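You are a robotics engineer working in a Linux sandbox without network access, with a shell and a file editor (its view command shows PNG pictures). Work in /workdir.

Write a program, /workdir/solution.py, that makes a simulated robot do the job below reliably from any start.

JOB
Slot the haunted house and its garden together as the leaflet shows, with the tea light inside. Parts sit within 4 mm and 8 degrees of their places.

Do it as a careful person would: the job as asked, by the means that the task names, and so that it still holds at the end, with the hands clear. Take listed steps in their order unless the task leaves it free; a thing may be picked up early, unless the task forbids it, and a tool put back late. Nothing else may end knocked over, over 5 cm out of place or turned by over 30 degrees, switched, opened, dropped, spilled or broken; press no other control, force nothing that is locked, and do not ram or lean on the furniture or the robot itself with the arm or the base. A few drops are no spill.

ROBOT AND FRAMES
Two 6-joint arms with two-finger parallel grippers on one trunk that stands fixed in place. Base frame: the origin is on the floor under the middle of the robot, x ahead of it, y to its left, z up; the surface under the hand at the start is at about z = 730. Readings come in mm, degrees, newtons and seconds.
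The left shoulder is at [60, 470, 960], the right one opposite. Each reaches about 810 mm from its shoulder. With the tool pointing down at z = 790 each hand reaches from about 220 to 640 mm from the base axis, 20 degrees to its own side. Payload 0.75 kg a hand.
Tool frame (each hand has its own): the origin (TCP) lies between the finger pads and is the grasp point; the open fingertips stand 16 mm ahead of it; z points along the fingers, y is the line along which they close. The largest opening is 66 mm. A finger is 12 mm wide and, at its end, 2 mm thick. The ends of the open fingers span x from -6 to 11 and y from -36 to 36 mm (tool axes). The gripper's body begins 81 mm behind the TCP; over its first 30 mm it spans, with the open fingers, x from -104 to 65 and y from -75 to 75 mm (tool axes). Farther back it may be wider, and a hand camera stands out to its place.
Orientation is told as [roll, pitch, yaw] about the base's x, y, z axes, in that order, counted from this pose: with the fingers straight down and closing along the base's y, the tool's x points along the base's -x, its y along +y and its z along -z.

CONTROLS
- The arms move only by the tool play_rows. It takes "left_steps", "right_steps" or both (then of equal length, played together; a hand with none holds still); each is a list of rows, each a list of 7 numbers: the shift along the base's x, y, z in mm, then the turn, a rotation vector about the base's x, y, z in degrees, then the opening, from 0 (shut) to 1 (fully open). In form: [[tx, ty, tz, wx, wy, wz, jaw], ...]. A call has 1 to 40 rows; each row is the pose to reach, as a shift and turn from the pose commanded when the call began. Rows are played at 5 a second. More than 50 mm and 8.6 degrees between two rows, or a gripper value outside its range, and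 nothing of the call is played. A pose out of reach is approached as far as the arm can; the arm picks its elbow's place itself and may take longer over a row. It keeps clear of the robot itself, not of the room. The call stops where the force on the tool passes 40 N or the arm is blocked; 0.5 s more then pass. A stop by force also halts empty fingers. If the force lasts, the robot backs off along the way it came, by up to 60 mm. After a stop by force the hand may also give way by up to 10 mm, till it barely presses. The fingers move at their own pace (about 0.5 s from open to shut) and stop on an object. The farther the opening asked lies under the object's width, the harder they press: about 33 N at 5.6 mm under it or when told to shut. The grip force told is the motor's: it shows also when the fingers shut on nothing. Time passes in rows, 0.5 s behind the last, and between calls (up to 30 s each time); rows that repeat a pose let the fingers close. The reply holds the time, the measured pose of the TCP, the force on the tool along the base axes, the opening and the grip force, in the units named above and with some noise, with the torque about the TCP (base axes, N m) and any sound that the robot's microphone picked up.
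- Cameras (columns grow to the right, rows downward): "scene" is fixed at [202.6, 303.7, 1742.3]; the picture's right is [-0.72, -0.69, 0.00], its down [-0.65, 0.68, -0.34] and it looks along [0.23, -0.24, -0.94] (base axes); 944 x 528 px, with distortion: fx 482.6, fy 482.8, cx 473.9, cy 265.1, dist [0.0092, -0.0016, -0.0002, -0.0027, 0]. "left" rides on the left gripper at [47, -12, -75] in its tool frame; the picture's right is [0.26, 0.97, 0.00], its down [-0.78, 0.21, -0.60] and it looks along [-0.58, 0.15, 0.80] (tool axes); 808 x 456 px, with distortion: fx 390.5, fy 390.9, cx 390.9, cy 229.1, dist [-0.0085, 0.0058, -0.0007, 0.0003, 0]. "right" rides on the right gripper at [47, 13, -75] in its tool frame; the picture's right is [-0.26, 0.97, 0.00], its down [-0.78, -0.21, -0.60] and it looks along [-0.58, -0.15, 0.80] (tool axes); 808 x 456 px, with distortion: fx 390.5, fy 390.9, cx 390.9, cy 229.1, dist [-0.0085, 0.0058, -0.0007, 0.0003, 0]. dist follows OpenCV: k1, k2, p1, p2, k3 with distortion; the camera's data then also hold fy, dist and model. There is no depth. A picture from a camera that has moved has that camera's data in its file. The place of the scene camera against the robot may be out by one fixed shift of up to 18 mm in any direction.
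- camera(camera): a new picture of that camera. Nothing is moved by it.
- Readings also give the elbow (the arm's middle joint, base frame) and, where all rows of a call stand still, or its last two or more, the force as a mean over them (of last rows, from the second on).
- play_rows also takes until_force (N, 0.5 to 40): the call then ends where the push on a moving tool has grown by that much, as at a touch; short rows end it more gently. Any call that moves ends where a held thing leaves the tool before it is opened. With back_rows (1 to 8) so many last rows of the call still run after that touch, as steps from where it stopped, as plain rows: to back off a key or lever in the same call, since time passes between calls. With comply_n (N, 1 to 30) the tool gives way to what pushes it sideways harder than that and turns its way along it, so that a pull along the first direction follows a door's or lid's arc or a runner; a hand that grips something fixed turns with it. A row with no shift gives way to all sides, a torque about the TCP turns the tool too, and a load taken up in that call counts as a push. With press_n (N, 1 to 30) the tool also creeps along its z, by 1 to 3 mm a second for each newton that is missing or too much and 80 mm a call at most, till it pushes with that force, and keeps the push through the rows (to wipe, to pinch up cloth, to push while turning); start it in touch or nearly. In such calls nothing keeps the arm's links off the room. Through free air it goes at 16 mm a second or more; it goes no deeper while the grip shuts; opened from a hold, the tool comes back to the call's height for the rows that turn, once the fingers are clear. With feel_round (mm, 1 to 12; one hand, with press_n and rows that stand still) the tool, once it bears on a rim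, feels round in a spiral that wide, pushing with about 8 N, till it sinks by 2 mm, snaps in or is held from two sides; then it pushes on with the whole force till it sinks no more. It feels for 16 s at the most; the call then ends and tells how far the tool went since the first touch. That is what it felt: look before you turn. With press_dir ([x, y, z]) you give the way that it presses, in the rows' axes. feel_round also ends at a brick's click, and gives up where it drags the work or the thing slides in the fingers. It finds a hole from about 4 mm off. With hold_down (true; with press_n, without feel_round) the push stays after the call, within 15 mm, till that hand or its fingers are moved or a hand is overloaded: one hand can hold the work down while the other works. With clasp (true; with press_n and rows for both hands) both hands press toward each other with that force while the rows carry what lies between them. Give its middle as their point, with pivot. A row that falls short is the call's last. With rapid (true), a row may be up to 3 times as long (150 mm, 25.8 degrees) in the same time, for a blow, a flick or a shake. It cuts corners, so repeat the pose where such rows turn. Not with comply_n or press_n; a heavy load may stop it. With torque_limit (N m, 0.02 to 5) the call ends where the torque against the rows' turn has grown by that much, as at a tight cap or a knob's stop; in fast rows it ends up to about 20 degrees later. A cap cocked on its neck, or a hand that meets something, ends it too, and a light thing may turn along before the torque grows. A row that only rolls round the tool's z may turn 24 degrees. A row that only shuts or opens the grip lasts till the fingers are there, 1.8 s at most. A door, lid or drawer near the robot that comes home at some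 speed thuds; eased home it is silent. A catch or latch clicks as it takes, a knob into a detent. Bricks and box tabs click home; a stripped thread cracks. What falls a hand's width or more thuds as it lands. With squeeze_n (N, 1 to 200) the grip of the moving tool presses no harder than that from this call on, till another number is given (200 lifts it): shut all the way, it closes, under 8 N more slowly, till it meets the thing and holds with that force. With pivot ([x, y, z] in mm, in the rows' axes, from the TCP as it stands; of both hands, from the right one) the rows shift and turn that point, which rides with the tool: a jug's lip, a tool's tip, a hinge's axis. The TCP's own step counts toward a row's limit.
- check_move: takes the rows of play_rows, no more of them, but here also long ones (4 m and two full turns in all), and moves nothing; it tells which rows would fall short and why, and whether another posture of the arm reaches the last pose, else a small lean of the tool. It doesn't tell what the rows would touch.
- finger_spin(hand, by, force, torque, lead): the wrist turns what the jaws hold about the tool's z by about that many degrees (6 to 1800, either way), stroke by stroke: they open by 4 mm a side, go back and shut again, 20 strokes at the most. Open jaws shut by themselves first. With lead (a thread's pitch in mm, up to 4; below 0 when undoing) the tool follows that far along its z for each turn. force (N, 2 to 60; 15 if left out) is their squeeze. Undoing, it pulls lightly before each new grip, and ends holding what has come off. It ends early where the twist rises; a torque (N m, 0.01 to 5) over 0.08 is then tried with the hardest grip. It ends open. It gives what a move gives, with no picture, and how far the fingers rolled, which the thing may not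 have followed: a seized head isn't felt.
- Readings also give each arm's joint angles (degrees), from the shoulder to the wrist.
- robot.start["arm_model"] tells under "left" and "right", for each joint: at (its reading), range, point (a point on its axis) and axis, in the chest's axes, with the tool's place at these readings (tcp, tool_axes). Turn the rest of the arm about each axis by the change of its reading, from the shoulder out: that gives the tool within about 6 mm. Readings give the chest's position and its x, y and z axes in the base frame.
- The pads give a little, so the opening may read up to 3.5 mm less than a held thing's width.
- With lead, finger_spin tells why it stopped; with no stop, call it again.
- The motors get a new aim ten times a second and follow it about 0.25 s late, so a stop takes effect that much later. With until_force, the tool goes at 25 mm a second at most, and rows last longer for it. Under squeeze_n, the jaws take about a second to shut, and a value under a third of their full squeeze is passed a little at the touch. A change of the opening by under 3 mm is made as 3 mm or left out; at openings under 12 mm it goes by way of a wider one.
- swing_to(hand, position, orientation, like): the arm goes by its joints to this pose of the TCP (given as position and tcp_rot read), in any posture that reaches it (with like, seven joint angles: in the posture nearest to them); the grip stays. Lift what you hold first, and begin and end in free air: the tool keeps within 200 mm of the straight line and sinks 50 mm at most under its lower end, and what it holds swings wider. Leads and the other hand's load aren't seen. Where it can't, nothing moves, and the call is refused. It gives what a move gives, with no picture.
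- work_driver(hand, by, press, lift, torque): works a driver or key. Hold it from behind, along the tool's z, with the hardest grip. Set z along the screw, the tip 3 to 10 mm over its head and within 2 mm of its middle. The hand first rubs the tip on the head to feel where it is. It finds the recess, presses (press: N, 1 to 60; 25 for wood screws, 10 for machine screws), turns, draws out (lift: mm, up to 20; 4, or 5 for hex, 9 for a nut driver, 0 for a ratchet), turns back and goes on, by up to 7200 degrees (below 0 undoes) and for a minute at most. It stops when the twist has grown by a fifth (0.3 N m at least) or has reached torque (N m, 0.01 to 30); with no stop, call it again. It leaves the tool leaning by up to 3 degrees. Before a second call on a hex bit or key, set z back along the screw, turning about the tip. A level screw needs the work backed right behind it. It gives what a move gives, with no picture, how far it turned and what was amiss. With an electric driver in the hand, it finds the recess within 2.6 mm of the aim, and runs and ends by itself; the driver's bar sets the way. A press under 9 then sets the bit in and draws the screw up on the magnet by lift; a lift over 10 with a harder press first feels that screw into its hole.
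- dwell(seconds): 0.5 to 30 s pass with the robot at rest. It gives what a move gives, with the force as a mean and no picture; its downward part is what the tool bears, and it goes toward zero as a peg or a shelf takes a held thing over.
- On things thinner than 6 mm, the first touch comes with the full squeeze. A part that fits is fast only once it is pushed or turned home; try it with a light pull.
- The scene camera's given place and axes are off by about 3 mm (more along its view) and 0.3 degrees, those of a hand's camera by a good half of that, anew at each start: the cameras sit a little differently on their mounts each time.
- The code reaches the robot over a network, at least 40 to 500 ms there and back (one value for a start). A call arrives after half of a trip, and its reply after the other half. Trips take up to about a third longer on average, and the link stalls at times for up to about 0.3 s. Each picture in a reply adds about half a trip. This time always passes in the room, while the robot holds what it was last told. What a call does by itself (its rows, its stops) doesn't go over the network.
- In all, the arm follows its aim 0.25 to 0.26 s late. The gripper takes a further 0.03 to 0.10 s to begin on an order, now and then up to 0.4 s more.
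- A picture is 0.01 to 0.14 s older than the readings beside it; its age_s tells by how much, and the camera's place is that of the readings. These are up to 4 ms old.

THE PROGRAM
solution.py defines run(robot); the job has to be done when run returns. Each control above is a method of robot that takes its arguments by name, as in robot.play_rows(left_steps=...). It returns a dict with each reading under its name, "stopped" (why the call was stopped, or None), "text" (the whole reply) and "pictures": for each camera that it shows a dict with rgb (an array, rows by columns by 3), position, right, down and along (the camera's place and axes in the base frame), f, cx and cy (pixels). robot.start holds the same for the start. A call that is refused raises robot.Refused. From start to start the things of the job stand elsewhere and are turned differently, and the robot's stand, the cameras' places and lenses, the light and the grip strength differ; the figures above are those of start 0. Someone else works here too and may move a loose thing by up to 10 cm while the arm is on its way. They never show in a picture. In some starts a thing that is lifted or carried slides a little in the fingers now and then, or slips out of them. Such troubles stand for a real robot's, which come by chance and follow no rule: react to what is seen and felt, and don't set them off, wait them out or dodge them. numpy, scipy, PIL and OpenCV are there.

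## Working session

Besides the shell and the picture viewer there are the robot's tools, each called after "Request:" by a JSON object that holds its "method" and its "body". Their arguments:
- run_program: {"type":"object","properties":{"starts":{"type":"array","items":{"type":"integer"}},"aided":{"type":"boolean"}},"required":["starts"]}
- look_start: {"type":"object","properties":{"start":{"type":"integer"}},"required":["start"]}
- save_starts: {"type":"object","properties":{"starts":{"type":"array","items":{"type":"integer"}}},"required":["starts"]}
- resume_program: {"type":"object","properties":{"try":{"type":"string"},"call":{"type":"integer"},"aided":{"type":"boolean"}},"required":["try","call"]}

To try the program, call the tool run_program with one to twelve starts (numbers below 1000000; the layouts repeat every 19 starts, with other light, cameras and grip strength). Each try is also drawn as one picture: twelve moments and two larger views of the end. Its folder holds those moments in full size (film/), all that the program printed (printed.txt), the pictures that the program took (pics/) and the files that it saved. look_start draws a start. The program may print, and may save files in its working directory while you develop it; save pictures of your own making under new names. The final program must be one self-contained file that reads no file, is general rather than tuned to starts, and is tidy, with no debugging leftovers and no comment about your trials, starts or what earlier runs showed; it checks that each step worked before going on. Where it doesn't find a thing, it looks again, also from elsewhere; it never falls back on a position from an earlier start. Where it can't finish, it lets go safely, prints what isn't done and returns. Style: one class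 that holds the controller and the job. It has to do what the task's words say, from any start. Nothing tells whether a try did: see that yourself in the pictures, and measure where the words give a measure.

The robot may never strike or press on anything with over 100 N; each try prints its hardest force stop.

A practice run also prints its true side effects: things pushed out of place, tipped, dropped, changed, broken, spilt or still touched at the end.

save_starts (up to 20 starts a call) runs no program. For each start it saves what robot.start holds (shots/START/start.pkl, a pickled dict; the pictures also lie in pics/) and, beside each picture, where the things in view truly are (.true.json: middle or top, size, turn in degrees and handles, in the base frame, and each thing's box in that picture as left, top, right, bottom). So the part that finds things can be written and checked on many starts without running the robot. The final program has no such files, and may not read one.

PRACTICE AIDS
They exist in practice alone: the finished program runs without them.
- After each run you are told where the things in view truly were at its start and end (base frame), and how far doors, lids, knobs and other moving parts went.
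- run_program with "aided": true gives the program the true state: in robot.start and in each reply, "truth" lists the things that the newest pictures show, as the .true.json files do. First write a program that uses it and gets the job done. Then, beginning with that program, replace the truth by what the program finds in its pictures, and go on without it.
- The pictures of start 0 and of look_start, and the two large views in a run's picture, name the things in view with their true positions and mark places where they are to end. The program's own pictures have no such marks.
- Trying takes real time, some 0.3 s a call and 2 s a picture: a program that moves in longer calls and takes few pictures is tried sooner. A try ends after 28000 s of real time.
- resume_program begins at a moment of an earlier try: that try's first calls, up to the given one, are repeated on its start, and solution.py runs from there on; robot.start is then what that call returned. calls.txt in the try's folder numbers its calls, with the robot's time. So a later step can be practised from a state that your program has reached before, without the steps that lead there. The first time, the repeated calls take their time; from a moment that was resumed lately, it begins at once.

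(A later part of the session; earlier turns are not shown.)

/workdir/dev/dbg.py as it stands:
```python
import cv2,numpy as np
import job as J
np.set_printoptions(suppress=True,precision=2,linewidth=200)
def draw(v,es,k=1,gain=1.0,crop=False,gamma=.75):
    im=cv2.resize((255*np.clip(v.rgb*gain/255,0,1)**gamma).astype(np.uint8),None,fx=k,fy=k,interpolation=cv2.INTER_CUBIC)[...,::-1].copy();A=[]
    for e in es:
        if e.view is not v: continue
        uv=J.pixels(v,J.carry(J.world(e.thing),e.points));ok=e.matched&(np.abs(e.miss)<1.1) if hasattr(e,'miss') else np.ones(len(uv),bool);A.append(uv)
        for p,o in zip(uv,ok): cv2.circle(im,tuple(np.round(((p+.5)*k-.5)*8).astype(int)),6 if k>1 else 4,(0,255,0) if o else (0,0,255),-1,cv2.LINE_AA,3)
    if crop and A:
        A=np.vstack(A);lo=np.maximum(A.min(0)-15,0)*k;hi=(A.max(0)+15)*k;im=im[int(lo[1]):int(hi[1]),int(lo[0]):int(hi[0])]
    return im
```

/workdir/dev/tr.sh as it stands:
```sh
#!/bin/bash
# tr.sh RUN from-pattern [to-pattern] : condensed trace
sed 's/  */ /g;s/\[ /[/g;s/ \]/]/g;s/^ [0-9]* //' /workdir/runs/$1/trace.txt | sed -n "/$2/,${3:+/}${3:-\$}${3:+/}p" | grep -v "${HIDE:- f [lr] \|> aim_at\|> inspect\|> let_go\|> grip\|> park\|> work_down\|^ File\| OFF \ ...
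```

```bash
cd /workdir; cat dev/fric.py | head -40; cat dev/off.py; ls runs/024_start73/snap runs/024_start57/snap
```

```text
import sys,pickle; sys.path.insert(0,'/workdir/dev')
from ctl import *
K=[0,1,3,4,5,6]
def grav(h,q):
    p,R,e,w=fk(h,q);g=SG[h];a=Rz(g*q[0]);pitch=a[:,1];f=(w-e)/LF
    ax5=f*g;ax6=(a@Ry(q[1]+q[3])@Rz(g*q[4]))[:,1];ax7=R[:,2]*g
    m=[(0.8,(SH[h]+e)/2+0.15*(e-SH[h])),(0.75,e+0.55*(w-e)),(0.75,w+R@[-20,0,95])]
    def tq(ax,o,ms): return sum(np.cross(c-o,[0,0,-9.81*k])@ax for k,c in ms)/1000
    return np.array([0,tq(pitch,SH[h],m),tq(pitch,e,m[1:]),tq(ax5,w,m[2:]),tq(ax6,w,m[2:]),tq(ax7,w,m[2:])])
if __name__=='__main__':
  for s in (3,22,1):
    L=pickle.load(open(f'runs/008_start{s}/log.pkl','rb'))
    for h in('left','right'):
        R=[r for r in L['recs'] if r['h']==h]
        qc=np.array([ik(h,r['cp'],r['cR']) for r in R]);qm=np.array([ik(h,r['o'][h+'_position'],rpy(r['o'][h+'_tcp_rot'])) for r in R])
        T=np.array([grav(h,q) for q in qm])[1:];e=(qm-qc)[1:,K];d=np.diff(qc,axis=0)[:,K];dm=np.diff(qm,axis=0)[:,K]
        out=[]
        for j in range(6):
            k=np.abs(d[:,j])>1.6;sg=np.sign(d[k,j]);A=np.c_[np.ones(k.sum()),T[k,j],-sg,-sg*np.abs(T[k,j])]
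            x=np.linalg.lstsq(A,e[k,j],rcond=1e-6)[0];out.append(f'q{j+1} {x} sd{np.std(A@x-e[k,j]):.2f}')
        print(s,h,' '.join(out))
        if s==3 and h=='left':
            for a,b,c in list(zip(e,np.sign(d),T))[:27]: print(a,b,c)
import sys,pickle,glob,os; sys.path.insert(0,'/workdir/dev')
import hook,job as J,numpy as np,cv2
from job import *
from dbg import draw;from mont import mont
hook.LOG=sys.stdout
class NoRobot: start=None;Refused=Exception
def load(run,tag): return hook.restore(NoRobot,sorted(glob.glob(f'/workdir/runs/{run}/snap/{tag}_c*.pkl'))[0])
def view(run,n):
    d,T=pickle.load(open(f'/workdir/runs/{run}/view%03d.pkl'%n,'rb'));v=Record(**d);v.rgb=v.rgb.astype(np.float32);v.tones=tone(v.rgb);v.T=T;return v
runs/024_start57/snap:
cal_c44.pkl
end_c593.pkl
r06_c263.pkl
r06_c293.pkl
r06_c324.pkl
r10_c492.pkl
r10_c534.pkl
r10_c573.pkl
r10_c593.pkl
t00_c62.pkl
t01_c101.pkl
t02_c123.pkl
t03_c148.pkl
t04_c176.pkl
t05_c203.pkl
t06_c228.pkl
t07_c380.pkl
t08_c404.pkl
t09_c428.pkl
t10_c466.pkl

runs/024_start73/snap:
cal_c43.pkl
chk_c732.pkl
end_c745.pkl
r01_c136.pkl
r08_c420.pkl
r12_c585.pkl
t00_c63.pkl
t01_c104.pkl
t02_c162.pkl
t03_c228.pkl
t04_c254.pkl
t05_c285.pkl
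t06_c315.pkl
t07_c344.pkl
t08_c379.pkl
t09_c463.pkl
t10_c486.pkl
t11_c520.pkl
t12_c550.pkl
t13_c605.pkl
t14_c640.pkl
t15_c677.pkl
t16_c703.pkl
```

```bash
cd /workdir && HIDE="> aim_at\|> inspect\|> let_go\|> park\|^ File\| OFF " W=190 dev/tr.sh 024_start65 "TASK 3 " "SEEK" | head -70; python3 - <<'E'
import subprocess
print(open('/workdir/runs/024_start65/printed.txt').read()[-1500:])
E
```

```text
c176 TASK 3 side wall cpu 80
c176 > set_part side wall
c176 > keep_track side wall
c178 f l 21 miss [0.4 0.4 0.1] [-0.03 0.05 -0.12 -0.09 0.1 0.16] q [11 24 100 -1 45 42] F [0.6, -0.3, 1.2] w 66.0
c179 M42 ok [68] 417/0.96 | side wall 197/0.94 [0.1 1.1 2. 0.4 -0.5 0.5] | rack 119/0.98 [-0.1 -0.3 1.9 -0.3 0.8 0.5]
c179 > advance side wall side wall
c179 PLAN side wall left straight 10.0 tcp [48. 0. 63.] dir [-0.26 0. -0.97]
c179 > grip left side wall 
c181 f l 19 miss [-0.7 0.2 1.5] [-0.02 -0.35 0.32 -0.03 -0.11 0.04] q [-5 36 81 16 65 78] F [1.1, 0.3, 1.6] w 19.1
c182 M43 ok [69] 208/0.97 | side wall 44/1.00 [-0. -0.3 -0.9 -0.1 0. 0.1] | rack 79/0.96 [0.4 0.1 -0.8 -0.1 -0.1 -0.3]
c183 f l 11 miss [0.8 -0.3 -0.9] [0.08 0.23 -0.25 -0.1 0.01 0.34] q [-4 40 82 17 61 78] F [0.9, 0.4, 1.8] w 19.1
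c184 > lift left rack
c185 f l 22 miss [-1.3 -0.3 -0.2] [0.02 -0.05 0.14 -0.02 0.18 -0.32] q [-4 37 81 16 65 79] F [1.1, -0.4, -3.2] w 2.1
c186 M44 ok [70] 145/0.96 | rack 59/1.00 [-0.5 0.3 -0. -0. -0. -0.]
c186 > seat left side wall
c187 f l 22 miss [0.5 -1.1 0.4] [0.02 0.25 -0.53 0.06 0.23 -0.09] q [42 46 52 11 71 133] F [0.0, 0.0, 1.0] w 2.1
c188 f r 17 miss [-0.1 0.4 -0.4] [0.07 0.11 -0.13 -0.2 0.1 -0.04] q [46 20 92 20 40 22] F [4.2, 3.7, -0.5] w 66.0
c190 M45 ok [71, 72] 1509/0.88 | side wall 53/0.98 241/0.94 [1.5 0.5 2.6 0.7 0.2 -0.2] | base 306/0.90 347/0.90 [-3.6 -0.2 -0.1 -0.1 0.1 -0.4]
c190 grip left [-0.98 -0.28 -2.81 -0.7 0.21 0.]
c191 f l 4 miss [0.2 -0.9 0.8] [0.09 0.03 -0.2 -0.13 0.01 0.18] q [42 47 52 10 70 133] F [0.5, -0.4, 1.1] w 2.1
c191 at [-0.9 -0.3 66.8 -0.2 0. 0.1] aim [0. 0. 66. 0. 0. 0.]
c191 > work_down left
c192 f l 11 miss [1.2 2.3 -2.2] [-0.2 0.15 0.11 -0.13 0.01 0.03] q [42 48 54 11 68 132] F [1.4, -1.9, 0.7] w 2.1
c192 at [2.5 -1.4 50.3 0.1 -0.3 0.2] aim [0. 0. 52.8 0. 0. 0.]
c193 f l 11 miss [-1.1 -0.1 -0.3] [0.11 -0.22 0.48 -0.09 -0.32 0.26] q [42 49 55 11 65 132] F [-0.4, -0.5, 1.4] w 2.1
c193 at [0. 0.9 36. -0. -0. 0.2] aim [0. 0. 36.3 0. 0. 0.]
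c194 f l 11 miss [0.8 0.2 -1.] [-0.1 0.19 -0.15 0.11 -0.02 -0.05] q [42 50 56 11 64 131] F [1.6, -0.6, 1.2] w 2.1
c194 at [0.1 -0.8 21. 0.1 0.1 0.1] aim [0. 0. 22. 0. 0. 0.]
c195 f l 11 miss [1.3 -1.1 7.6] [0.03 -0.48 -0.55 -0.17 0.61 0.18] q [42 50 56 11 62 131] F [-3.2, 3.9, 9.4] w 2.1
c195 at [-1.4 -1.6 14.8 -0.3 0.2 -0.] aim [0. 0. 7. 0. 0. 0.]
c197 M46 ok [73, 74] 1204/0.87 | side wall 36/0.97 147/0.83 [0.6 0.9 -1.3 0.7 -1.3 -0.3] | base 153/0.79 335/0.91 [-0.1 0.3 0.2 -0.1 -0. -0.]
c197 grip left [-0.44 -0.29 -2.32 -1.47 -1.08 0.11]
c197 > work_down left
c198 f l 11 miss [1. -4.5 13.4] [0.15 -1.14 -0.23 0.36 0.06 -0.28] q [42 49 59 12 58 130] F [-3.8, 3.2, 14.8] w 2.2
c198 at [-5.7 -1.3 13.6 -0.8 1.2 -0.3] aim [0. 0. -0.8 0. 0. 0.]
c200 M47 ok [75, 76] 992/0.71 | side wall 27/1.00 131/0.81 [5. 1.1 -2.6 1.1 -4.8 -0.2] | base 167/0.74 341/0.90 [-0.1 -0.1 -0. 0.3 -0.1 -0.]
c200 grip left [-0.46 -0.46 -3.1 -2.61 -5.84 0.01]
c200 > work_down left
c201 f l 11 miss [1.1 -4.1 15.] [0.14 -1.35 -0.16 0.33 0.18 0.22] q [41 47 66 17 51 126] F [-6.8, 6.7, 13.7] w 2.3
c201 at [-5.5 -1.7 13.4 -0.6 1.2 0.1] aim [0. 0. -2.5 0. 0. 0.]
c203 M48 ok [77, 78] 1006/0.72 | side wall 25/1.00 133/0.81 [4.4 1.4 -2.6 1.1 -4.9 -0.8] | base 189/0.86 343/0.91 [-0.2 0.1 -0.1 -0. 0. -0.]
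c203 grip left [0.33 -0.74 -3.75 -3.86 -10.69 0.54]
c203 > work_down left
c204 f l 11 miss [1.4 -4.8 14.8] [0.23 -1.28 -0.25 0.13 0.1 0.24] q [40 45 72 23 44 120] F [-6.9, 8.6, 16.0] w 2.6
c204 at [-6. -2. 13.2 -0.8 1.1 0.] aim [0. 0. -2.5 0. 0. 0.]
c206 M49 ok [79, 80] 982/0.64 | side wall 25/1.00 136/0.82 [5. 1.5 -3.2 1.3 -5.5 -0.4] | base 160/0.59 336/0.85 [-0.2 0.2 -0.1 -0.2 0.1 0.]
c206 grip left [1.07 -0.81 -4.06 -5.19 -16.18 0.66]
c206 > work_down left
c207 f l 11 miss [1.1 -2.3 7.1] [-0.01 -0.38 -0.66 0.04 0.79 0.13] q [39 44 77 32 38 111] F [-7.3, 8.7, 11.1] w 2.8
c207 at [-2.8 -0.8 5. -0. 0.4 -0.2] aim [0. 0. -2.5 0. 0. 0.]
c209 M50 ok [81, 82] 1127/0.77 | side wall 25/1.00 157/0.85 [1.8 -0.4 5.6 -0.3 -1.2 0.3] | base 113/0.75 356/0.92 [-0.3 0.7 -0.5 0.6 0.3 -0.1]
c209 grip left [3.94 -1.32 -9.94 -4.82 -17.37 0.55]
c210 f l 4 miss [-0.2 1.7 -6.8] [-0.06 0.39 0.61 0.21 -0.78 -0.47] q [39 38 77 31 42 114] F [2.1, -1.9, 0.8] w 2.1
c210 at [2. 0.1 59. 0. -0.2 0.1] aim [0. 0. 66. 0. 0. 0.]
c210 > work_down left
c211 f l 11 miss [-0.5 -0.2 0.5] [0.06 -0.03 -0.1 -0.19 0.21 0.09] q [39 40 77 32 40 112] F [-3.3, 2.8, 1.3] w 2.1
c211 at [-0.1 0.7 45.4 0. -0.1 -0.2] aim [0. 0. 45. 0. 0. 0.]
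c212 f l 11 miss [-1.2 -0.4 0.6] [0.15 -0.17 0.16 -0.19 -0.03 -0.02] q [39 41 78 33 39 110] F [-3.9, 3.3, 1.6] w 2.1
c212 at [-0.3 1.3 31.9 -0.1 -0.1 -0.2] aim [0. 0. 31.4 0. 0. 0.]
c213 f l 11 miss [0.2 -1.6 2.4] [0.11 -0.24 0.14 0.4 -0.42 0.27] q [39 42 78 35 37 109] F [-2.0, 2.4, 2.8] w 2.1
c213 at [-2.1 -0.6 20.7 -0. 0.5 0.5] aim [0. 0. 17.9 0. 0. 0.]
c214 f l 11 miss [3.2 -4.6 11.1] [0.07 -0.71 -0.5 0.67 -0.14 0.5] q [39 43 78 36 36 108] F [-3.5, 3.7, 10.6] w 2.6
c214 at [-6. -3.9 18.8 -0.4 1.3 0.8] aim [0. 0. 6.7 0. 0. 0.]
c216 M51 ok [83, 84] 732/0.49 | side wall 24/1.00 179/0.89 [1. -1.1 -0.5 -0.4 -2.3 1.1] | base 137/0.83 278/0.78 [-0.2 -0.7 0.4 -0.2 -0.3 0.]
c216 grip left [5.62 -1.31 -10.29 -4.04 -19.71 -0.2]
c216 ! seat the side wall doesn't go home
c216 > recover side wall
c217 f r 2 miss [0.4 -0.1 -0.3] [-0.03 0.05 -0.01 0.01 -0.06 -0.07] q [46 19 93 20 40 22] F [1.5, 1.5, 0.1] w 66.0
c218 f r 4 miss [-1.3 -0. -0.6] [-0.06 0. 0.11 0.59 0.19 -0.61] q [46 19 93 20 41 22] F [0.5, -0.4, -2.6] w 66.0
c219 f l 26 miss [-1.3 0.2 -2.4] [0.06 0.08 0.28 0.11 -0.11 -0.57] q [39 37 75 30 44 116] F [0.5, -0.3, -2.6] w 2.1
At the side wall: the side wall doesn't go home.
At the side wall: the right hand missed the side wall.
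At the side wall: the right hand missed the side wall.
At the side wall: the right arm doesn't reach that far.
FAIL too many mishaps
3 set 1041.6 cpu 122
```

```bash
cd /workdir && HIDE="> aim_at\|> inspect\|> let_go\|> park\|^ File\| OFF \| grip [lr]" W=170 dev/tr.sh 024_start59 "TASK 3 " | grep -v " f [lr] .*w 6[56]" | head -120
```

```text
c183 TASK 3 side wall cpu 96
c183 > set_part side wall
c183 > keep_track side wall
c186 M46 ok [66] 449/0.93 | side wall 196/0.96 [0.1 1. 0.6 0.5 -0.2 -0.] | rack 76/1.00 [-0.8 0.1 0.7 0. 0.1 -0.]
c186 > advance side wall side wall
c186 PLAN side wall left handover 23.6 tcp [47. 0. 44.] dir [-0.71 0. -0.71]
c188 f l 17 miss [-0.5 0.5 0.3] [-0.09 -0.05 0.11 0.09 0.1 -0.24] q [-7 48 75 47 73 60] F [0.7, 0.5, 1.6] w 18.7
c189 M47 ok [67] 237/0.85 | side wall 79/0.72 [-1.1 0.5 -0.7 0.1 0. -0.1] | rack 55/0.95 [-0.3 -0.1 -0.7 -0.4 0. -0.1]
c190 f l 11 miss [0. -0.7 0.3] [0.08 -0.18 0.28 0.15 -0.32 -0.13] q [-4 51 76 49 68 59] F [0.9, 0.1, 1.4] w 18.7
c191 > lift left rack
c192 f l 22 miss [-0.9 0.6 -0.1] [-0.06 -0.13 0.25 -0.07 -0.03 -0.28] q [-4 47 76 48 70 62] F [4.6, 0.3, -3.6] w 2.4
c193 M48 ok [68] 136/0.94 | rack 46/1.00 [-0.6 0.5 0.2 -0.2 0. 0.3]
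c193 > hand_over left
c195 f l 25 miss [-1.4 -0. -0.8] [0.24 0.04 -0.03 -0.25 0.31 0.42] q [60 -4 90 0 58 131] F [0.6, -1.8, 1.7] w 2.4
c195 > find_in_hand left
c197 M49 ok [69] 239/1.00 | side wall 239/1.00 [0.1 1.4 0.4 0. -0.2 -0.2]
c199 f r 26 miss [0.5 -0.2 -0.5] [-0.03 0.11 -0.14 -0.03 0.24 -0.36] q [75 9 73 -23 57 -7] F [-0.5, 1.6, 1.7] w 19.5
c200 M50 ok [70] 82/0.71 | side wall 82/0.71 [0.2 -0.3 0.7 -0.1 -0.1 0.]
c201 f r 11 miss [-0.5 0.3 0.2] [-0.05 0.08 -0.27 0.46 0.23 -0.27] q [74 13 72 -22 53 -7] F [-1.9, -4.0, -2.1] w 19.5
c203 f l 2 miss [-0. 0.2 -0.1] [0.05 -0.03 0.06 -0.18 -0.02 0.3] q [60 -4 91 -1 58 131] F [0.5, -0.3, -1.0] w 2.4
c205 f l 15 miss [-1.2 -0.5 -1.3] [0.21 -0.05 0.28 -0.08 -0.2 0.35] q [60 -8 89 -1 64 131] F [0.2, -1.7, -2.1] w 19.4
c205 > advance side wall side wall
c205 PLAN side wall right straight 7.3 tcp [17. -0. 68.] dir [0.34 0. -0.94]
c205 > seat right side wall
c206 f r 27 miss [-0.1 1.1 0.3] [0.01 -0.59 1.18 0.14 -1.03 0.4] q [48 60 26 -10 76 39] F [-4.9, -6.4, -0.7] w 1.9
c211 M51 ok [71, 72] 1701/0.93 | side wall 89/0.81 257/0.96 [0.9 -0.4 -1.7 0.8 0.1 0.4] | base 128/0.90 542/0.94 [-0.4 0.7 -0.3 0.1 -0.1 -0.]
c212 f r 4 miss [1.1 -1.5 0.1] [-0.06 -0.05 0.11 -0.35 0.01 0.25] q [48 60 27 -12 76 40] F [5.9, 7.9, -0.7] w 1.9
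c212 at [1. -1.9 66.1 -0.2 -0.2 -0.3] aim [0. 0. 66. 0. 0. 0.]
c212 > work_down right
c212 ! work_down the right arm doesn't reach that far
c212 > recover side wall
c215 f r 10 miss [0.3 -0.6 -2.2] [-0.03 -0.49 1.39 -0.11 -0.76 0.13] q [48 64 16 -12 84 38] F [-2.6, -2.8, 0.0] w 1.9
c216 > find_in_hand right
c218 M52 ok [73] 242/0.90 | side wall 242/0.90 [-1.7 -1.5 1.9 -0.1 0. 0.1]
c218 > keep_track base
c220 M53 ok [74] 1189/0.96 | base 747/0.96 [0.8 -1.2 0.9 -0.2 0. -0.1]
c220 > advance side wall side wall
c220 PLAN side wall right handover 21.8 tcp [18. 3. 68.] dir [0.34 -0.01 -0.94]
c220 > hand_over right
c223 f r 33 miss [-0.5 1. -2.4] [0.09 0.44 -0.35 -0.15 0.1 0.19] q [45 40 91 117 90 68] F [0.6, 1.4, 1.8] w 1.9
c223 > find_in_hand right
c225 M54 ok [75] 246/0.92 | side wall 246/0.92 [-0.1 4.3 -0.4 0.3 -0.3 0.4]
c227 f l 16 miss [2. 0.6 0.5] [-0.41 0.08 -0.05 0.67 0.02 -0.68] q [48 -11 110 35 37 -19] F [0.2, 0.7, 2.6] w 18.6
c228 M55 ok [76] 64/0.75 | side wall 64/0.75 [-0.7 -1. -1.1 -0.1 0. 0.]
c229 f l 11 miss [-0.7 -0.5 1.5] [0.09 -0.04 -0.24 -0.2 0.26 0.19] q [51 -5 108 36 32 -18] F [-1.3, 3.2, -1.1] w 18.6
c231 f r 2 miss [0.2 -0.2 -0.] [-0.03 0. -0. -0.02 0.02 0.01] q [45 41 91 118 90 68] F [-0.4, -1.0, 0.5] w 1.9
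c233 f r 11 miss [-1.7 0.4 -1.8] [0.11 0.02 0.14 -0.3 -0.11 0.02] q [42 41 94 115 94 67] F [0.0, 0.5, 1.0] w 18.9
c233 > advance side wall side wall
c233 PLAN side wall left handover 15.6 tcp [-2. 0. 9.] dir [-0. 0. 1.]
c233 > hand_over left
c235 f r 29 miss [0.1 -0.7 -0.6] [-0.09 0.05 0.07 -0.07 0.01 0.2] q [26 -11 106 0 85 26] F [1.3, 0.6, 1.9] w 18.9
c236 f l 7 miss [0.6 1. -0.5] [-0.13 -0.09 0.2 0.05 -0.13 -0.38] q [50 -3 104 29 40 -26] F [-2.7, 3.0, 0.4] w 1.9
c236 > find_in_hand left
c239 M56 ok [77] 241/0.96 | side wall 241/0.96 [2.5 -0.1 1.5 0.1 0.2 0.3]
c242 f r 33 miss [0.1 0.9 -1.] [0.05 0.12 -0.14 -0.01 -0.19 -0.09] q [44 45 92 123 94 51] F [-2.1, -3.3, 2.0] w 19.1
c243 M57 ok [78] 87/0.59 | side wall 87/0.59 [0.2 -0.2 0.8 -0. -0. -0.3]
c244 f r 11 miss [-0.4 -0.8 0.6] [-0.01 -0.21 0.33 0.08 0.06 0.01] q [48 45 88 126 89 54] F [-0.1, 0.1, -2.5] w 19.1
c246 f l 2 miss [-0.1 0.1 0.3] [0.06 0.02 -0.18 -0.42 0.24 0.46] q [50 -3 104 29 40 -25] F [-0.5, 0.4, 0.8] w 1.9
c248 f l 14 miss [-0.2 0.5 -1.6] [0.14 -0.14 0.43 -0.33 -0.49 0.27] q [48 -8 105 28 44 -25] F [3.4, -3.0, 1.0] w 18.9
c248 > advance side wall side wall
c248 PLAN side wall right straight 8.1 tcp [17. -0. 59.] dir [0.34 -0. -0.94]
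c248 > seat right side wall
c250 f r 34 miss [0.6 -0.1 1.9] [-0.03 -0.39 0.46 -0.06 -0.36 0.07] q [48 60 28 -11 75 40] F [-5.3, -6.5, -1.1] w 1.9
c254 M58 ok [79, 80] 1242/0.87 | side wall 75/0.81 202/0.98 [1.9 -1. -1.5 0. 0. 0.] | base 133/0.90 364/0.88 [-0.7 1.1 -1.2 0.1 -0.1 -0.]
c255 f r 4 miss [-1.6 -2.5 -12.2] [0.02 0.41 1.37 -0.27 -0.69 0.39] q [48 60 32 -11 72 40] F [2.8, 2.4, 0.2] w 1.9
c255 at [-2.7 -3.4 54.1 -0.8 0.7 -0.2] aim [0. 0. 66. 0. 0. 0.]
c255 > work_down right
c256 f r 11 miss [-1.9 0.1 2.6] [0.1 -0.47 0.4 0.13 0.24 -0.24] q [49 64 25 -13 76 40] F [0.0, -0.2, -1.7] w 1.9
c256 at [-2. 0.3 42.5 -0.1 0.2 0.3] aim [0. 0. 39.9 0. 0. 0.]
c257 f r 11 miss [-1.8 -0.9 -7.1] [0.12 0.67 -0.09 -0.15 0.25 0.02] q [49 66 27 -13 73 41] F [1.5, 3.1, 0.4] w 1.9
c257 at [-2.5 -1.3 21.5 -0.6 0.5 0.1] aim [0. 0. 28.5 0. 0. 0.]
c258 f r 11 miss [-1.5 -1.2 -2.9] [0. 0.37 -0.33 0.16 0.63 0.18] q [49 66 29 -13 71 42] F [-6.9, -6.6, 2.9] w 1.9
c258 at [-2.3 -1. 4.8 -0.2 0.6 -0.3] aim [0. 0. 7.5 0. 0. 0.]
c259 f r 11 miss [1. -0.3 4.1] [0.01 -0.24 -0.23 -0.28 0.33 0.07] q [49 66 30 -14 69 42] F [-5.8, -6.7, 7.3] w 1.9
c259 at [1.2 -0.5 1.5 -0.1 -0.3 -0.1] aim [0. 0. -2.5 0. 0. 0.]
c261 M59 ok [81, 82] 656/0.80 | side wall 51/0.73 101/0.81 [-1.4 -0.3 -1.2 -0.5 0.7 -0.2] | base 125/0.83 180/0.98 [0.1 -0.6 0.3 -0.1 0.1 0.]
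c262 f r 2 miss [0.3 -0. 0.2] [-0.07 -0.14 0.24 0.15 -0.23 -0.14] q [49 66 30 -14 69 42] F [1.1, 0.2, -1.4] w 1.9
c264 f r 14 miss [-0.4 -1.2 0.1] [-0.08 -0.6 1.16 0.1 -0.56 0.07] q [49 61 33 -13 71 42] F [7.1, 7.2, -1.9] w 7.9
c265 M60 ok [83] 480/0.86 | side wall 121/0.87 [-1.4 -0.8 0.2 0.2 -0.2 -0.] | base 188/0.92 [0.3 -1.7 0.7 -0.1 -0.2 -0.1]
c265 TASK 4 side wall cpu 109
c265 > set_part side wall
c265 > keep_track side wall
c267 M61 ok [84] 587/0.94 | side wall 200/0.92 [0. -2.5 0.2 -0.3 -0.9 0.6] | rack 201/1.00 [2.1 -0.1 0.6 -0. -0.1 0.1]
c267 > advance side wall side wall
c267 PLAN side wall left handover 16.5 tcp [43. 0. 44.] dir [-0.71 0. -0.71]
c269 f l 22 miss [0.6 -0.1 1.3] [0.02 -0.33 0.4 0.26 -0.52 -0.34] q [7 46 77 52 62 68] F [-0.3, -0.2, 2.2] w 19.1
c270 M62 ok [85] 239/0.83 | side wall 79/0.75 [0.1 1.4 -0.3 0.3 0. -0.3] | rack 46/0.98 [-1.4 -0.1 -0.2 0. -0. -0.2]
c271 f l 11 miss [-1.5 1.9 -1.7] [-0.15 0.05 0.19 -0.28 0.19 0.14] q [11 52 74 54 60 69] F [-5.5, 0.6, 2.3] w 19.1
c272 > lift left rack
c273 f l 22 miss [0.5 0.7 0.5] [-0.07 -0.02 -0.1 -0.11 0.07 -0.52] q [11 48 75 52 61 71] F [6.5, -0.9, -3.6] w 2.4
c274 M63 ok [86] 158/0.93 | rack 58/0.98 [-1.7 0.8 0.3 -0. -0. -0.3]
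c274 > hand_over left
c275 f l 26 miss [-0.2 0.5 0.2] [0.31 -0.04 0.03 -1.04 0.23 1.13] q [63 4 101 -11 45 139] F [0.6, -0.2, 2.4] w 2.4
c275 > find_in_hand left
c278 M64 ok [87] 252/0.95 | side wall 252/0.95 [-1.3 0.2 -4.4 0.6 -6.4 0.2]
c280 f r 23 miss [-0.3 0.7 -0.7] [0.16 0.16 0.01 -0.79 0.03 0.97] q [73 6 106 -44 26 21] F [-0.6, -0.5, 1.1] w 18.9
c281 M65 ok [88] 85/0.71 | side wall 85/0.71 [0.2 0.3 -0.3 -0.5 -0.1 -0.2]
c282 f r 11 miss [1.2 0.4 2.5] [-0.25 -0.11 -0.32 1.14 -0.09 -1.09] q [71 12 102 -47 24 23] F [-0.8, -2.8, 0.6] w 18.9
c284 f l 2 miss [0.1 0.3 -0.1] [-0.07 -0. -0.01 0.15 0.07 -0.17] q [63 5 101 -11 44 138] F [1.1, -0.7, 0.9] w 2.4
c286 f l 4 miss [-0.6 -0.3 -1.1] [0.12 0.16 -0.08 -0.1 0.18 0.29] q [63 4 101 -11 45 138] F [0.8, -2.7, -1.6] w 19.4
c286 > advance side wall side wall
c286 PLAN side wall right straight 2.3 tcp [10. 0. 59.] dir [0.17 -0. -0.98]
c286 > seat right side wall
c286 NOPATH right [71. 12. 102. -48. 23. 24.] [41. 51. 43. -5. 77. 31.] [('window wall', array([25. , 3.4])), ('door wall', array([25. , 3.8])), ('gripper', array([5.1, 2
c287 f l 34 miss [1. 0.1 0.4] [-0.22 0.11 -0.18 0.17 0. 0.2] q [25 -11 106 0 85 26] F [0.0, -0.4, 2.0] w 19.4
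c288 f r 22 miss [-1. -0.7 -0.9] [-0.02 -0.15 0.43 0.1 -0.06 0.04] q [41 51 44 -5 77 32] F [-1.1, -1.8, 1.2] w 1.9
c292 M66 ok [89, 90] 1412/0.89 | side wall 66/0.85 178/0.90 [-0.7 -0.9 -2.3 -0.1 0.3 0.1] | base 173/0.84 322/0.92 [-0.3 1.9 -0.6 0.1 0.2 0.1]
c293 f r 4 miss [0.7 0.9 0.6] [-0.03 0.09 -0.27 0.16 -0.05 -0.01] q [41 52 43 -5 76 32] F [-0.2, 0.2, 1.4] w 1.9
c293 at [1. 1. 66.6 0.3 -0.1 -0.] aim [0. 0. 66. 0. 0. 0.]
c293 > work_down right
c294 f r 11 miss [0.4 0.5 0.3] [-0. 0.32 -0.67 0.04 0.45 -0.02] q [41 52 45 -5 74 32] F [0.2, -0.2, 0.1] w 1.9
c294 at [0.4 0.4 52.9 -0. 0.1 -0.] aim [0. 0. 52.6 0. 0. 0.]
c295 f r 11 miss [0.6 -0.4 -2.1] [-0.06 0.32 -0.22 -0. 0.04 -0.2] q [41 53 46 -5 72 32] F [-3.3, -2.9, 0.0] w 1.9
c295 at [0.4 -0.7 36.8 -0.1 0.1 0.1] aim [0. 0. 38.9 0. 0. 0.]
c296 f r 11 miss [0.2 0.2 0.3] [-0.02 -0.07 0.09 0.05 -0.15 -0.16] q [41 54 48 -5 70 32] F [0.7, 0.7, 1.1] w 1.9
c296 at [0.3 0.2 23. 0.1 -0.1 0.1] aim [0. 0. 22.8 0. 0. 0.]
c297 f r 11 miss [-0.9 -0.4 -1.3] [-0.01 -0.1 0.44 0.12 -0.26 -0.31] q [41 54 49 -5 68 32] F [-3.1, -1.5, 1.2] w 1.9
c297 at [-1. -0.3 7.8 0. 0.1 0.3] aim [0. 0. 9. 0. 0. 0.]
c298 f r 11 miss [0.3 0.4 2.6] [-0.01 -0.08 -0.35 0.1 0.39 0.1] q [41 55 49 -5 67 33] F [-0.1, 0.0, 4.7] w 1.9
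c298 at [0.4 0.5 0.1 0.1 0. -0.2] aim [0. 0. -2.5 0. 0. 0.]
```

View /workdir/runs/024_start59/film.png

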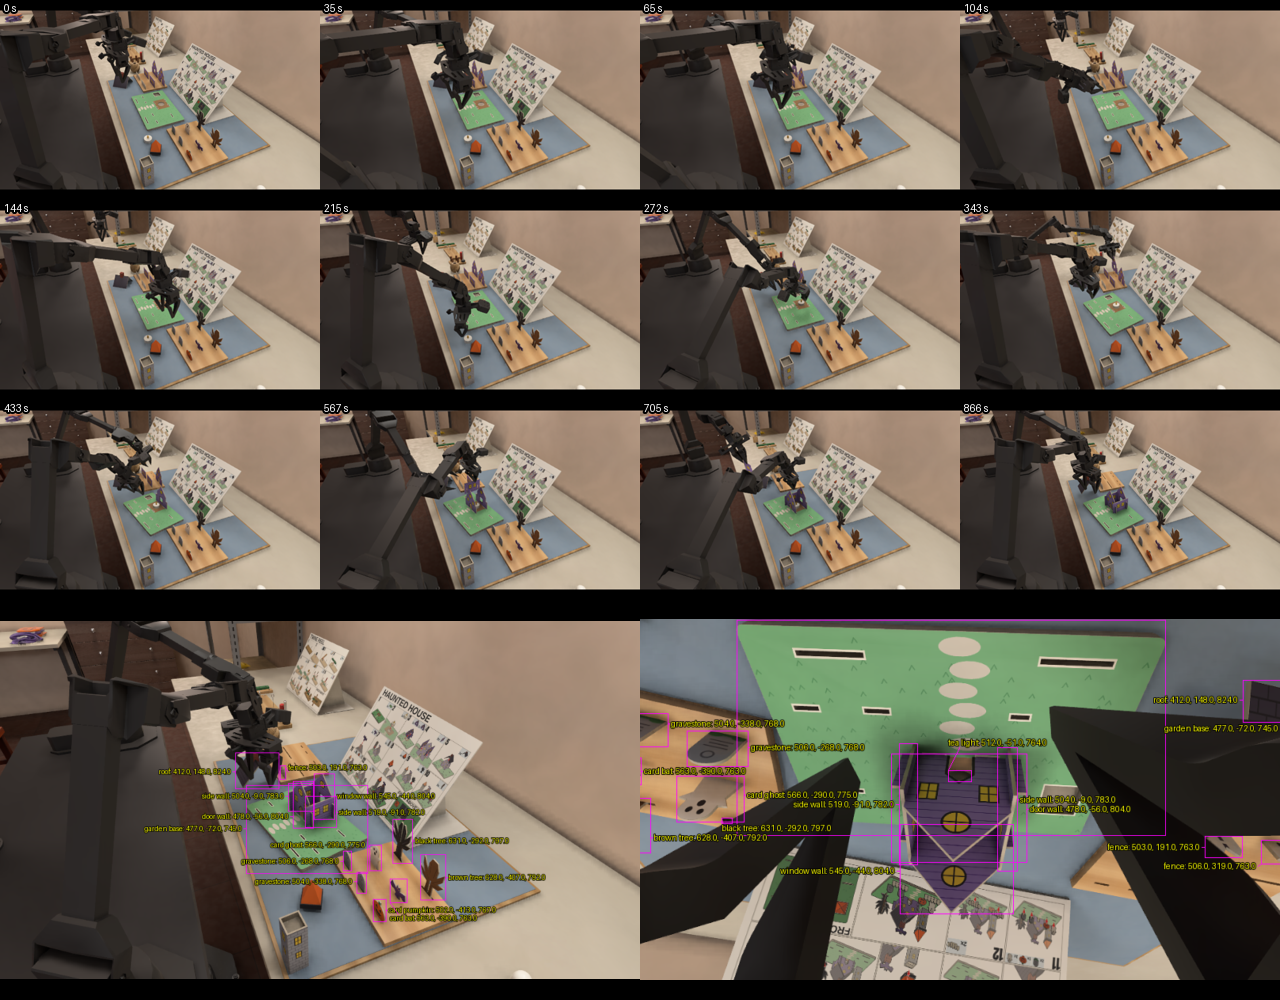

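```bash
cd /workdir && HIDE="> aim_at\|> inspect\|> let_go\|> park\|^ File\| grip [lr]" W=170 dev/tr.sh 024_start59 "TASK 5 " | grep -v " f r .*w 6[56]" | head -90
```

```text
c304 TASK 5 roof cpu 117
c304 > set_part roof
c304 > keep_track roof
c305 f l 17 miss [1.1 -0.4 0.1] [-0.1 0.23 -0.36 0.16 0.22 -0.29] q [27 12 112 0 60 -26] F [0.6, -0.4, 1.5] w 66.0
c306 M69 ok [94] 266/0.98 | roof 266/0.98 [0.3 -0.5 -0.1 -0.1 -0. 0.]
c306 OFF roof [350.62 39.62 -67.86 0.24 -0.25 -50.72]
c306 > advance roof roof
c306 PLAN roof left straight inf tcp [0. 2. 74.] dir [0. 0. -1.]
c306 ! advance no grasp takes the roof to its place
c306 > recover roof
c307 f l 2 miss [-0.5 0.2 -0.] [-0.03 0.04 -0.04 0.09 0.2 -0.06] q [27 12 112 0 60 -26] F [-1.6, 0.5, 0.0] w 66.0
c308 f l 4 miss [-0. 0. 0.4] [0.01 0. -0.08 -0.03 0.17 0.12] q [27 12 111 0 61 -26] F [0.6, 0.5, -2.4] w 66.0
c309 f r 2 miss [0.6 0.6 -0.5] [-0. 0.14 -0.16 0.02 -0.12 -0.02] q [41 51 50 -6 70 33] F [4.4, 3.9, -0.7] w 12.9
c311 f r 4 miss [1.3 1.3 4.3] [-0.03 0.22 -1.26 0.15 0.92 0.09] q [41 51 48 -5 72 33] F [-0.8, -0.4, -1.7] w 28.9
c311 > keep_track roof
c312 f l 6 miss [-0.4 0.3 -0.1] [-0.15 -0.01 0.07 0.28 0.03 -0.19] q [26 17 105 3 68 -17] F [-4.0, 2.4, -0.4] w 66.0
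c313 M70 ok [95] 266/0.98 | roof 266/0.98 [0.2 0.3 -0. 0.1 0.1 0.]
c313 OFF roof [351.01 39.66 -67.9 0.35 -0.23 -50.72]
c313 > advance roof roof
c313 PLAN roof left straight inf tcp [0. 2. 74.] dir [0. 0. -1.]
c313 ! advance no grasp takes the roof to its place
c313 > recover roof
c314 f l 2 miss [0.2 -0.5 0.] [0.03 0.04 -0.08 0.05 -0. -0.] q [26 17 105 3 68 -17] F [2.0, -0.6, -0.6] w 66.0
c315 f l 3 miss [0.2 0.2 -0.5] [-0.05 0.07 0.01 0.02 -0.08 0.03] q [26 16 104 3 69 -16] F [-0.2, 0.2, -3.7] w 66.0
c316 f r 2 miss [0.2 0.3 0.3] [0. -0.05 0.05 0.02 -0.14 -0.01] q [41 51 48 -5 72 33] F [2.9, 3.0, 0.2] w 28.9
c318 f r 3 miss [1.1 1.2 3.3] [0.01 -0.28 -0.03 0.01 -0.32 0.09] q [41 50 47 -5 73 33] F [4.4, 3.9, -1.5] w 44.9
c318 > keep_track roof
c319 f l 7 miss [-0.7 -0.6 0.2] [0.16 -0.27 0.31 -0.04 -0.36 0.02] q [19 19 102 13 73 -19] F [-2.1, 2.4, -0.7] w 66.0
c320 M71 ok [96] 255/0.94 | roof 255/0.94 [0. 0.3 -0.1 -0.1 0. -0.]
c320 OFF roof [351.23 39.82 -68.04 0.31 -0.16 -50.73]
c320 > advance roof roof
c320 PLAN roof left stopover 13.5 tcp [0. 2. 74.] dir [0. 0. -1.]
c322 f l 12 miss [-0.4 -0.3 0.8] [0.04 -0.06 -0.09 0.04 0.25 -0.09] q [28 19 107 0 55 -13] F [1.1, -1.0, 1.2] w 36.0
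c323 M72 ok [97] 142/0.95 | roof 142/0.95 [0.3 -0.2 0.9 0. -0.1 0.2]
c324 f l 11 miss [-0.3 -0.3 -0.5] [0.04 -0. 0.13 0.04 -0.22 -0.29] q [28 24 109 0 48 -13] F [1.7, -0.7, 2.2] w 36.0
c325 > lift left
c326 f l 22 miss [-1.1 0.6 0.8] [-0.04 -0.33 0.37 0.08 -0.15 -0.44] q [28 20 108 0 52 -13] F [-0.2, 0.2, -2.8] w 18.9
c326 > seat left roof
c326 OFF roof [1.41 -140.67 29.14 0.18 -0.1 50.27]
c328 f l 29 miss [0. 0.8 -0.6] [-0.05 0.04 0.07 -0.06 0.01 -0.35] q [43 33 88 0 59 131] F [1.0, -0.6, 1.1] w 18.9
c332 M73 ok [98, 99] 1031/0.89 | roof 94/0.89 215/0.89 [-0.9 -0.4 -6.1 -0.2 0.1 -0.1] | base 0/0.00 424/0.91 [-1.1 0.2 -1.4 -0.6 0.3 0.4]
c332 OFF roof [0.72 0.55 4.52 -0.15 -0.39 -0.8]
c332 OFF roof [0.72 0.55 4.52 -0.15 -0.39 -0.8]
c333 f l 4 miss [-0.2 -0.6 -0.5] [0.02 -0.03 0.17 0.15 -0.34 -0.04] q [43 34 87 0 59 132] F [0.5, 0.2, 0.9] w 18.9
c333 at [-0.1 -0.9 3.5 -0.2 -0.1 0.] aim [0. 0. 4. 0. 0. 0.]
c333 > work_down left
c334 f l 11 miss [0.8 -0.3 1.9] [0.03 -0.19 -0.07 -0.19 0.04 0.04] q [43 34 87 0 59 132] F [-1.2, 0.0, 6.3] w 18.9
c334 at [1.2 -0.3 -0.6 -0. -0.3 -0.1] aim [0. 0. -2.5 0. 0. 0.]
c334 OFF roof [1.17 -0.32 -0.57 -0.03 -0.27 -0.08]
c336 M74 ok [100, 101] 1015/0.89 | roof 94/0.89 189/0.92 [-0. -0.1 0. -0.1 0. 0.1] | base 0/0.00 437/0.92 [0.6 -1.7 0.2 0.2 0.1 -0.1]
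c336 OFF roof [3.09 -0.02 -1.09 -0.28 -0.09 0.12]
c336 OFF roof [3.09 -0.02 -1.09 -0.28 -0.09 0.12]
c336 OFF roof [3.09 -0.02 -1.09 -0.28 -0.09 0.12]
c337 f l 4 miss [-0.1 -0.5 -2.2] [0.12 0.17 0.18 -0.19 -0.52 0.03] q [43 34 87 0 59 132] F [0.8, -0.8, 1.5] w 18.9
c337 at [0.3 -0.5 1.8 0. -0.2 -0.2] aim [0. 0. 4. 0. 0. 0.]
c337 > work_down left
c338 f l 11 miss [-0.4 -1.4 1.1] [0.08 -0.13 -0.01 0.22 -0.07 -0.02] q [43 34 88 0 59 132] F [-0.5, 0.2, 10.3] w 18.9
c338 at [-0.4 -1.8 -1.3 -0.3 -0. 0.] aim [0. 0. -2.5 0. 0. 0.]
c338 OFF roof [-0.38 -1.83 -1.35 -0.29 -0.03 0.01]
c340 M75 ok [102, 103] 1008/0.89 | roof 93/0.95 187/0.94 [-0. -0.2 0. -0.1 -0. 0.] | base 0/0.00 437/0.90 [-0. 0.2 -0. 0.1 0. -0.]
c340 OFF roof [0.35 -2.55 -1.14 -0.47 -0.01 0.09]
c340 OFF roof [0.35 -2.55 -1.14 -0.47 -0.01 0.09]
c340 OFF roof [0.35 -2.55 -1.14 -0.47 -0.01 0.09]
c341 f l 4 miss [0.3 -0.3 -1.] [0.03 0.01 0.2 -0.1 -0.49 0.11] q [43 34 87 0 59 132] F [0.1, -0.4, 1.4] w 18.9
c341 at [0.7 -0.4 3. -0.1 -0.3 0.] aim [0. 0. 4. 0. 0. 0.]
c341 > work_down left
c342 f l 11 miss [1.4 -0.2 1.4] [-0.16 -0.14 -0.06 0.15 -0.13 -0.2] q [43 34 87 0 59 132] F [-0.2, 1.1, 8.6] w 18.9
c342 at [1.7 -0.6 -1. -0.3 -0.2 0.] aim [0. 0. -2.5 0. 0. 0.]
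c342 OFF roof [1.67 -0.61 -1.05 -0.32 -0.16 0.03]
c344 M76 ok [104, 105] 1026/0.90 | roof 96/0.98 193/0.95 [-0.1 -0.1 -0. -0.1 0.1 -0.] | base 0/0.00 443/0.91 [-0.2 0.3 -0.2 -0. 0. 0.1]
c344 OFF roof [2.34 -1.22 -1.06 -0.5 -0.08 -0.01]
c344 OFF roof [2.34 -1.22 -1.06 -0.5 -0.08 -0.01]
c344 OFF roof [2.34 -1.22 -1.06 -0.5 -0.08 -0.01]
c345 f l 4 miss [-1.4 0.5 -2.] [0.08 0.26 -0.02 -0.02 0.26 0.12] q [43 34 87 -1 60 133] F [-1.6, 0.4, 0.8] w 18.9
c345 at [-1.9 1. 1.9 0.4 0.4 0.] aim [0. 0. 4. 0. 0. 0.]
c345 > work_down left
c346 f l 11 miss [0.9 -0.5 1.8] [-0.08 -0.25 0.08 0.11 -0.24 -0.2] q [43 34 88 0 58 132] F [1.6, -0.6, 2.0] w 18.9
c346 at [1.3 -0.9 -0.7 -0.4 -0.2 -0.1] aim [0. 0. -2.5 0. 0. 0.]
c346 OFF roof [1.27 -0.93 -0.72 -0.35 -0.24 -0.07]
c348 M77 ok [106, 107] 1030/0.87 | roof 96/0.98 208/0.86 [0. -0.1 0. -0.1 -0. -0.1] | base 0/0.00 440/0.90 [-2. 5.5 -2.1 0.1 0.3 0.5]
c348 OFF roof [-0.8 -3.75 0.39 -0.8 -0.3 -0.64]
c348 OFF roof [-0.8 -3.75 0.39 -0.8 -0.3 -0.64]
c348 OFF roof [-0.8 -3.75 0.39 -0.8 -0.3 -0.64]
c349 f l 4 miss [0.5 1.7 -0.9] [-0.11 0.01 0.19 -0.22 -0.12 0.02] q [43 34 87 -1 60 133] F [1.4, 0.2, 0.6] w 18.9
c349 at [0.5 2. 3. 0.2 -0.1 0.] aim [0. 0. 4. 0. 0. 0.]
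c349 > work_down left
c350 f l 11 miss [1.8 -0.1 2.9] [-0.17 -0.38 0.06 0.06 -0.23 -0.37] q [43 35 87 -1 59 133] F [2.6, -1.0, 4.8] w 18.9
c350 at [2.3 -0.6 0.4 -0.4 -0.4 -0.2] aim [0. 0. -2.5 0. 0. 0.]
c350 OFF roof [2.31 -0.58 0.4 -0.41 -0.37 -0.17]
c352 M78 ok [108, 109] 1025/0.87 | roof 94/0.96 205/0.87 [-0.4 -0.3 -0. -0.3 0.3 -0.1] | base 0/0.00 443/0.90 [-0.3 0.4 -0.3 -0. 0.1 0.1]
```

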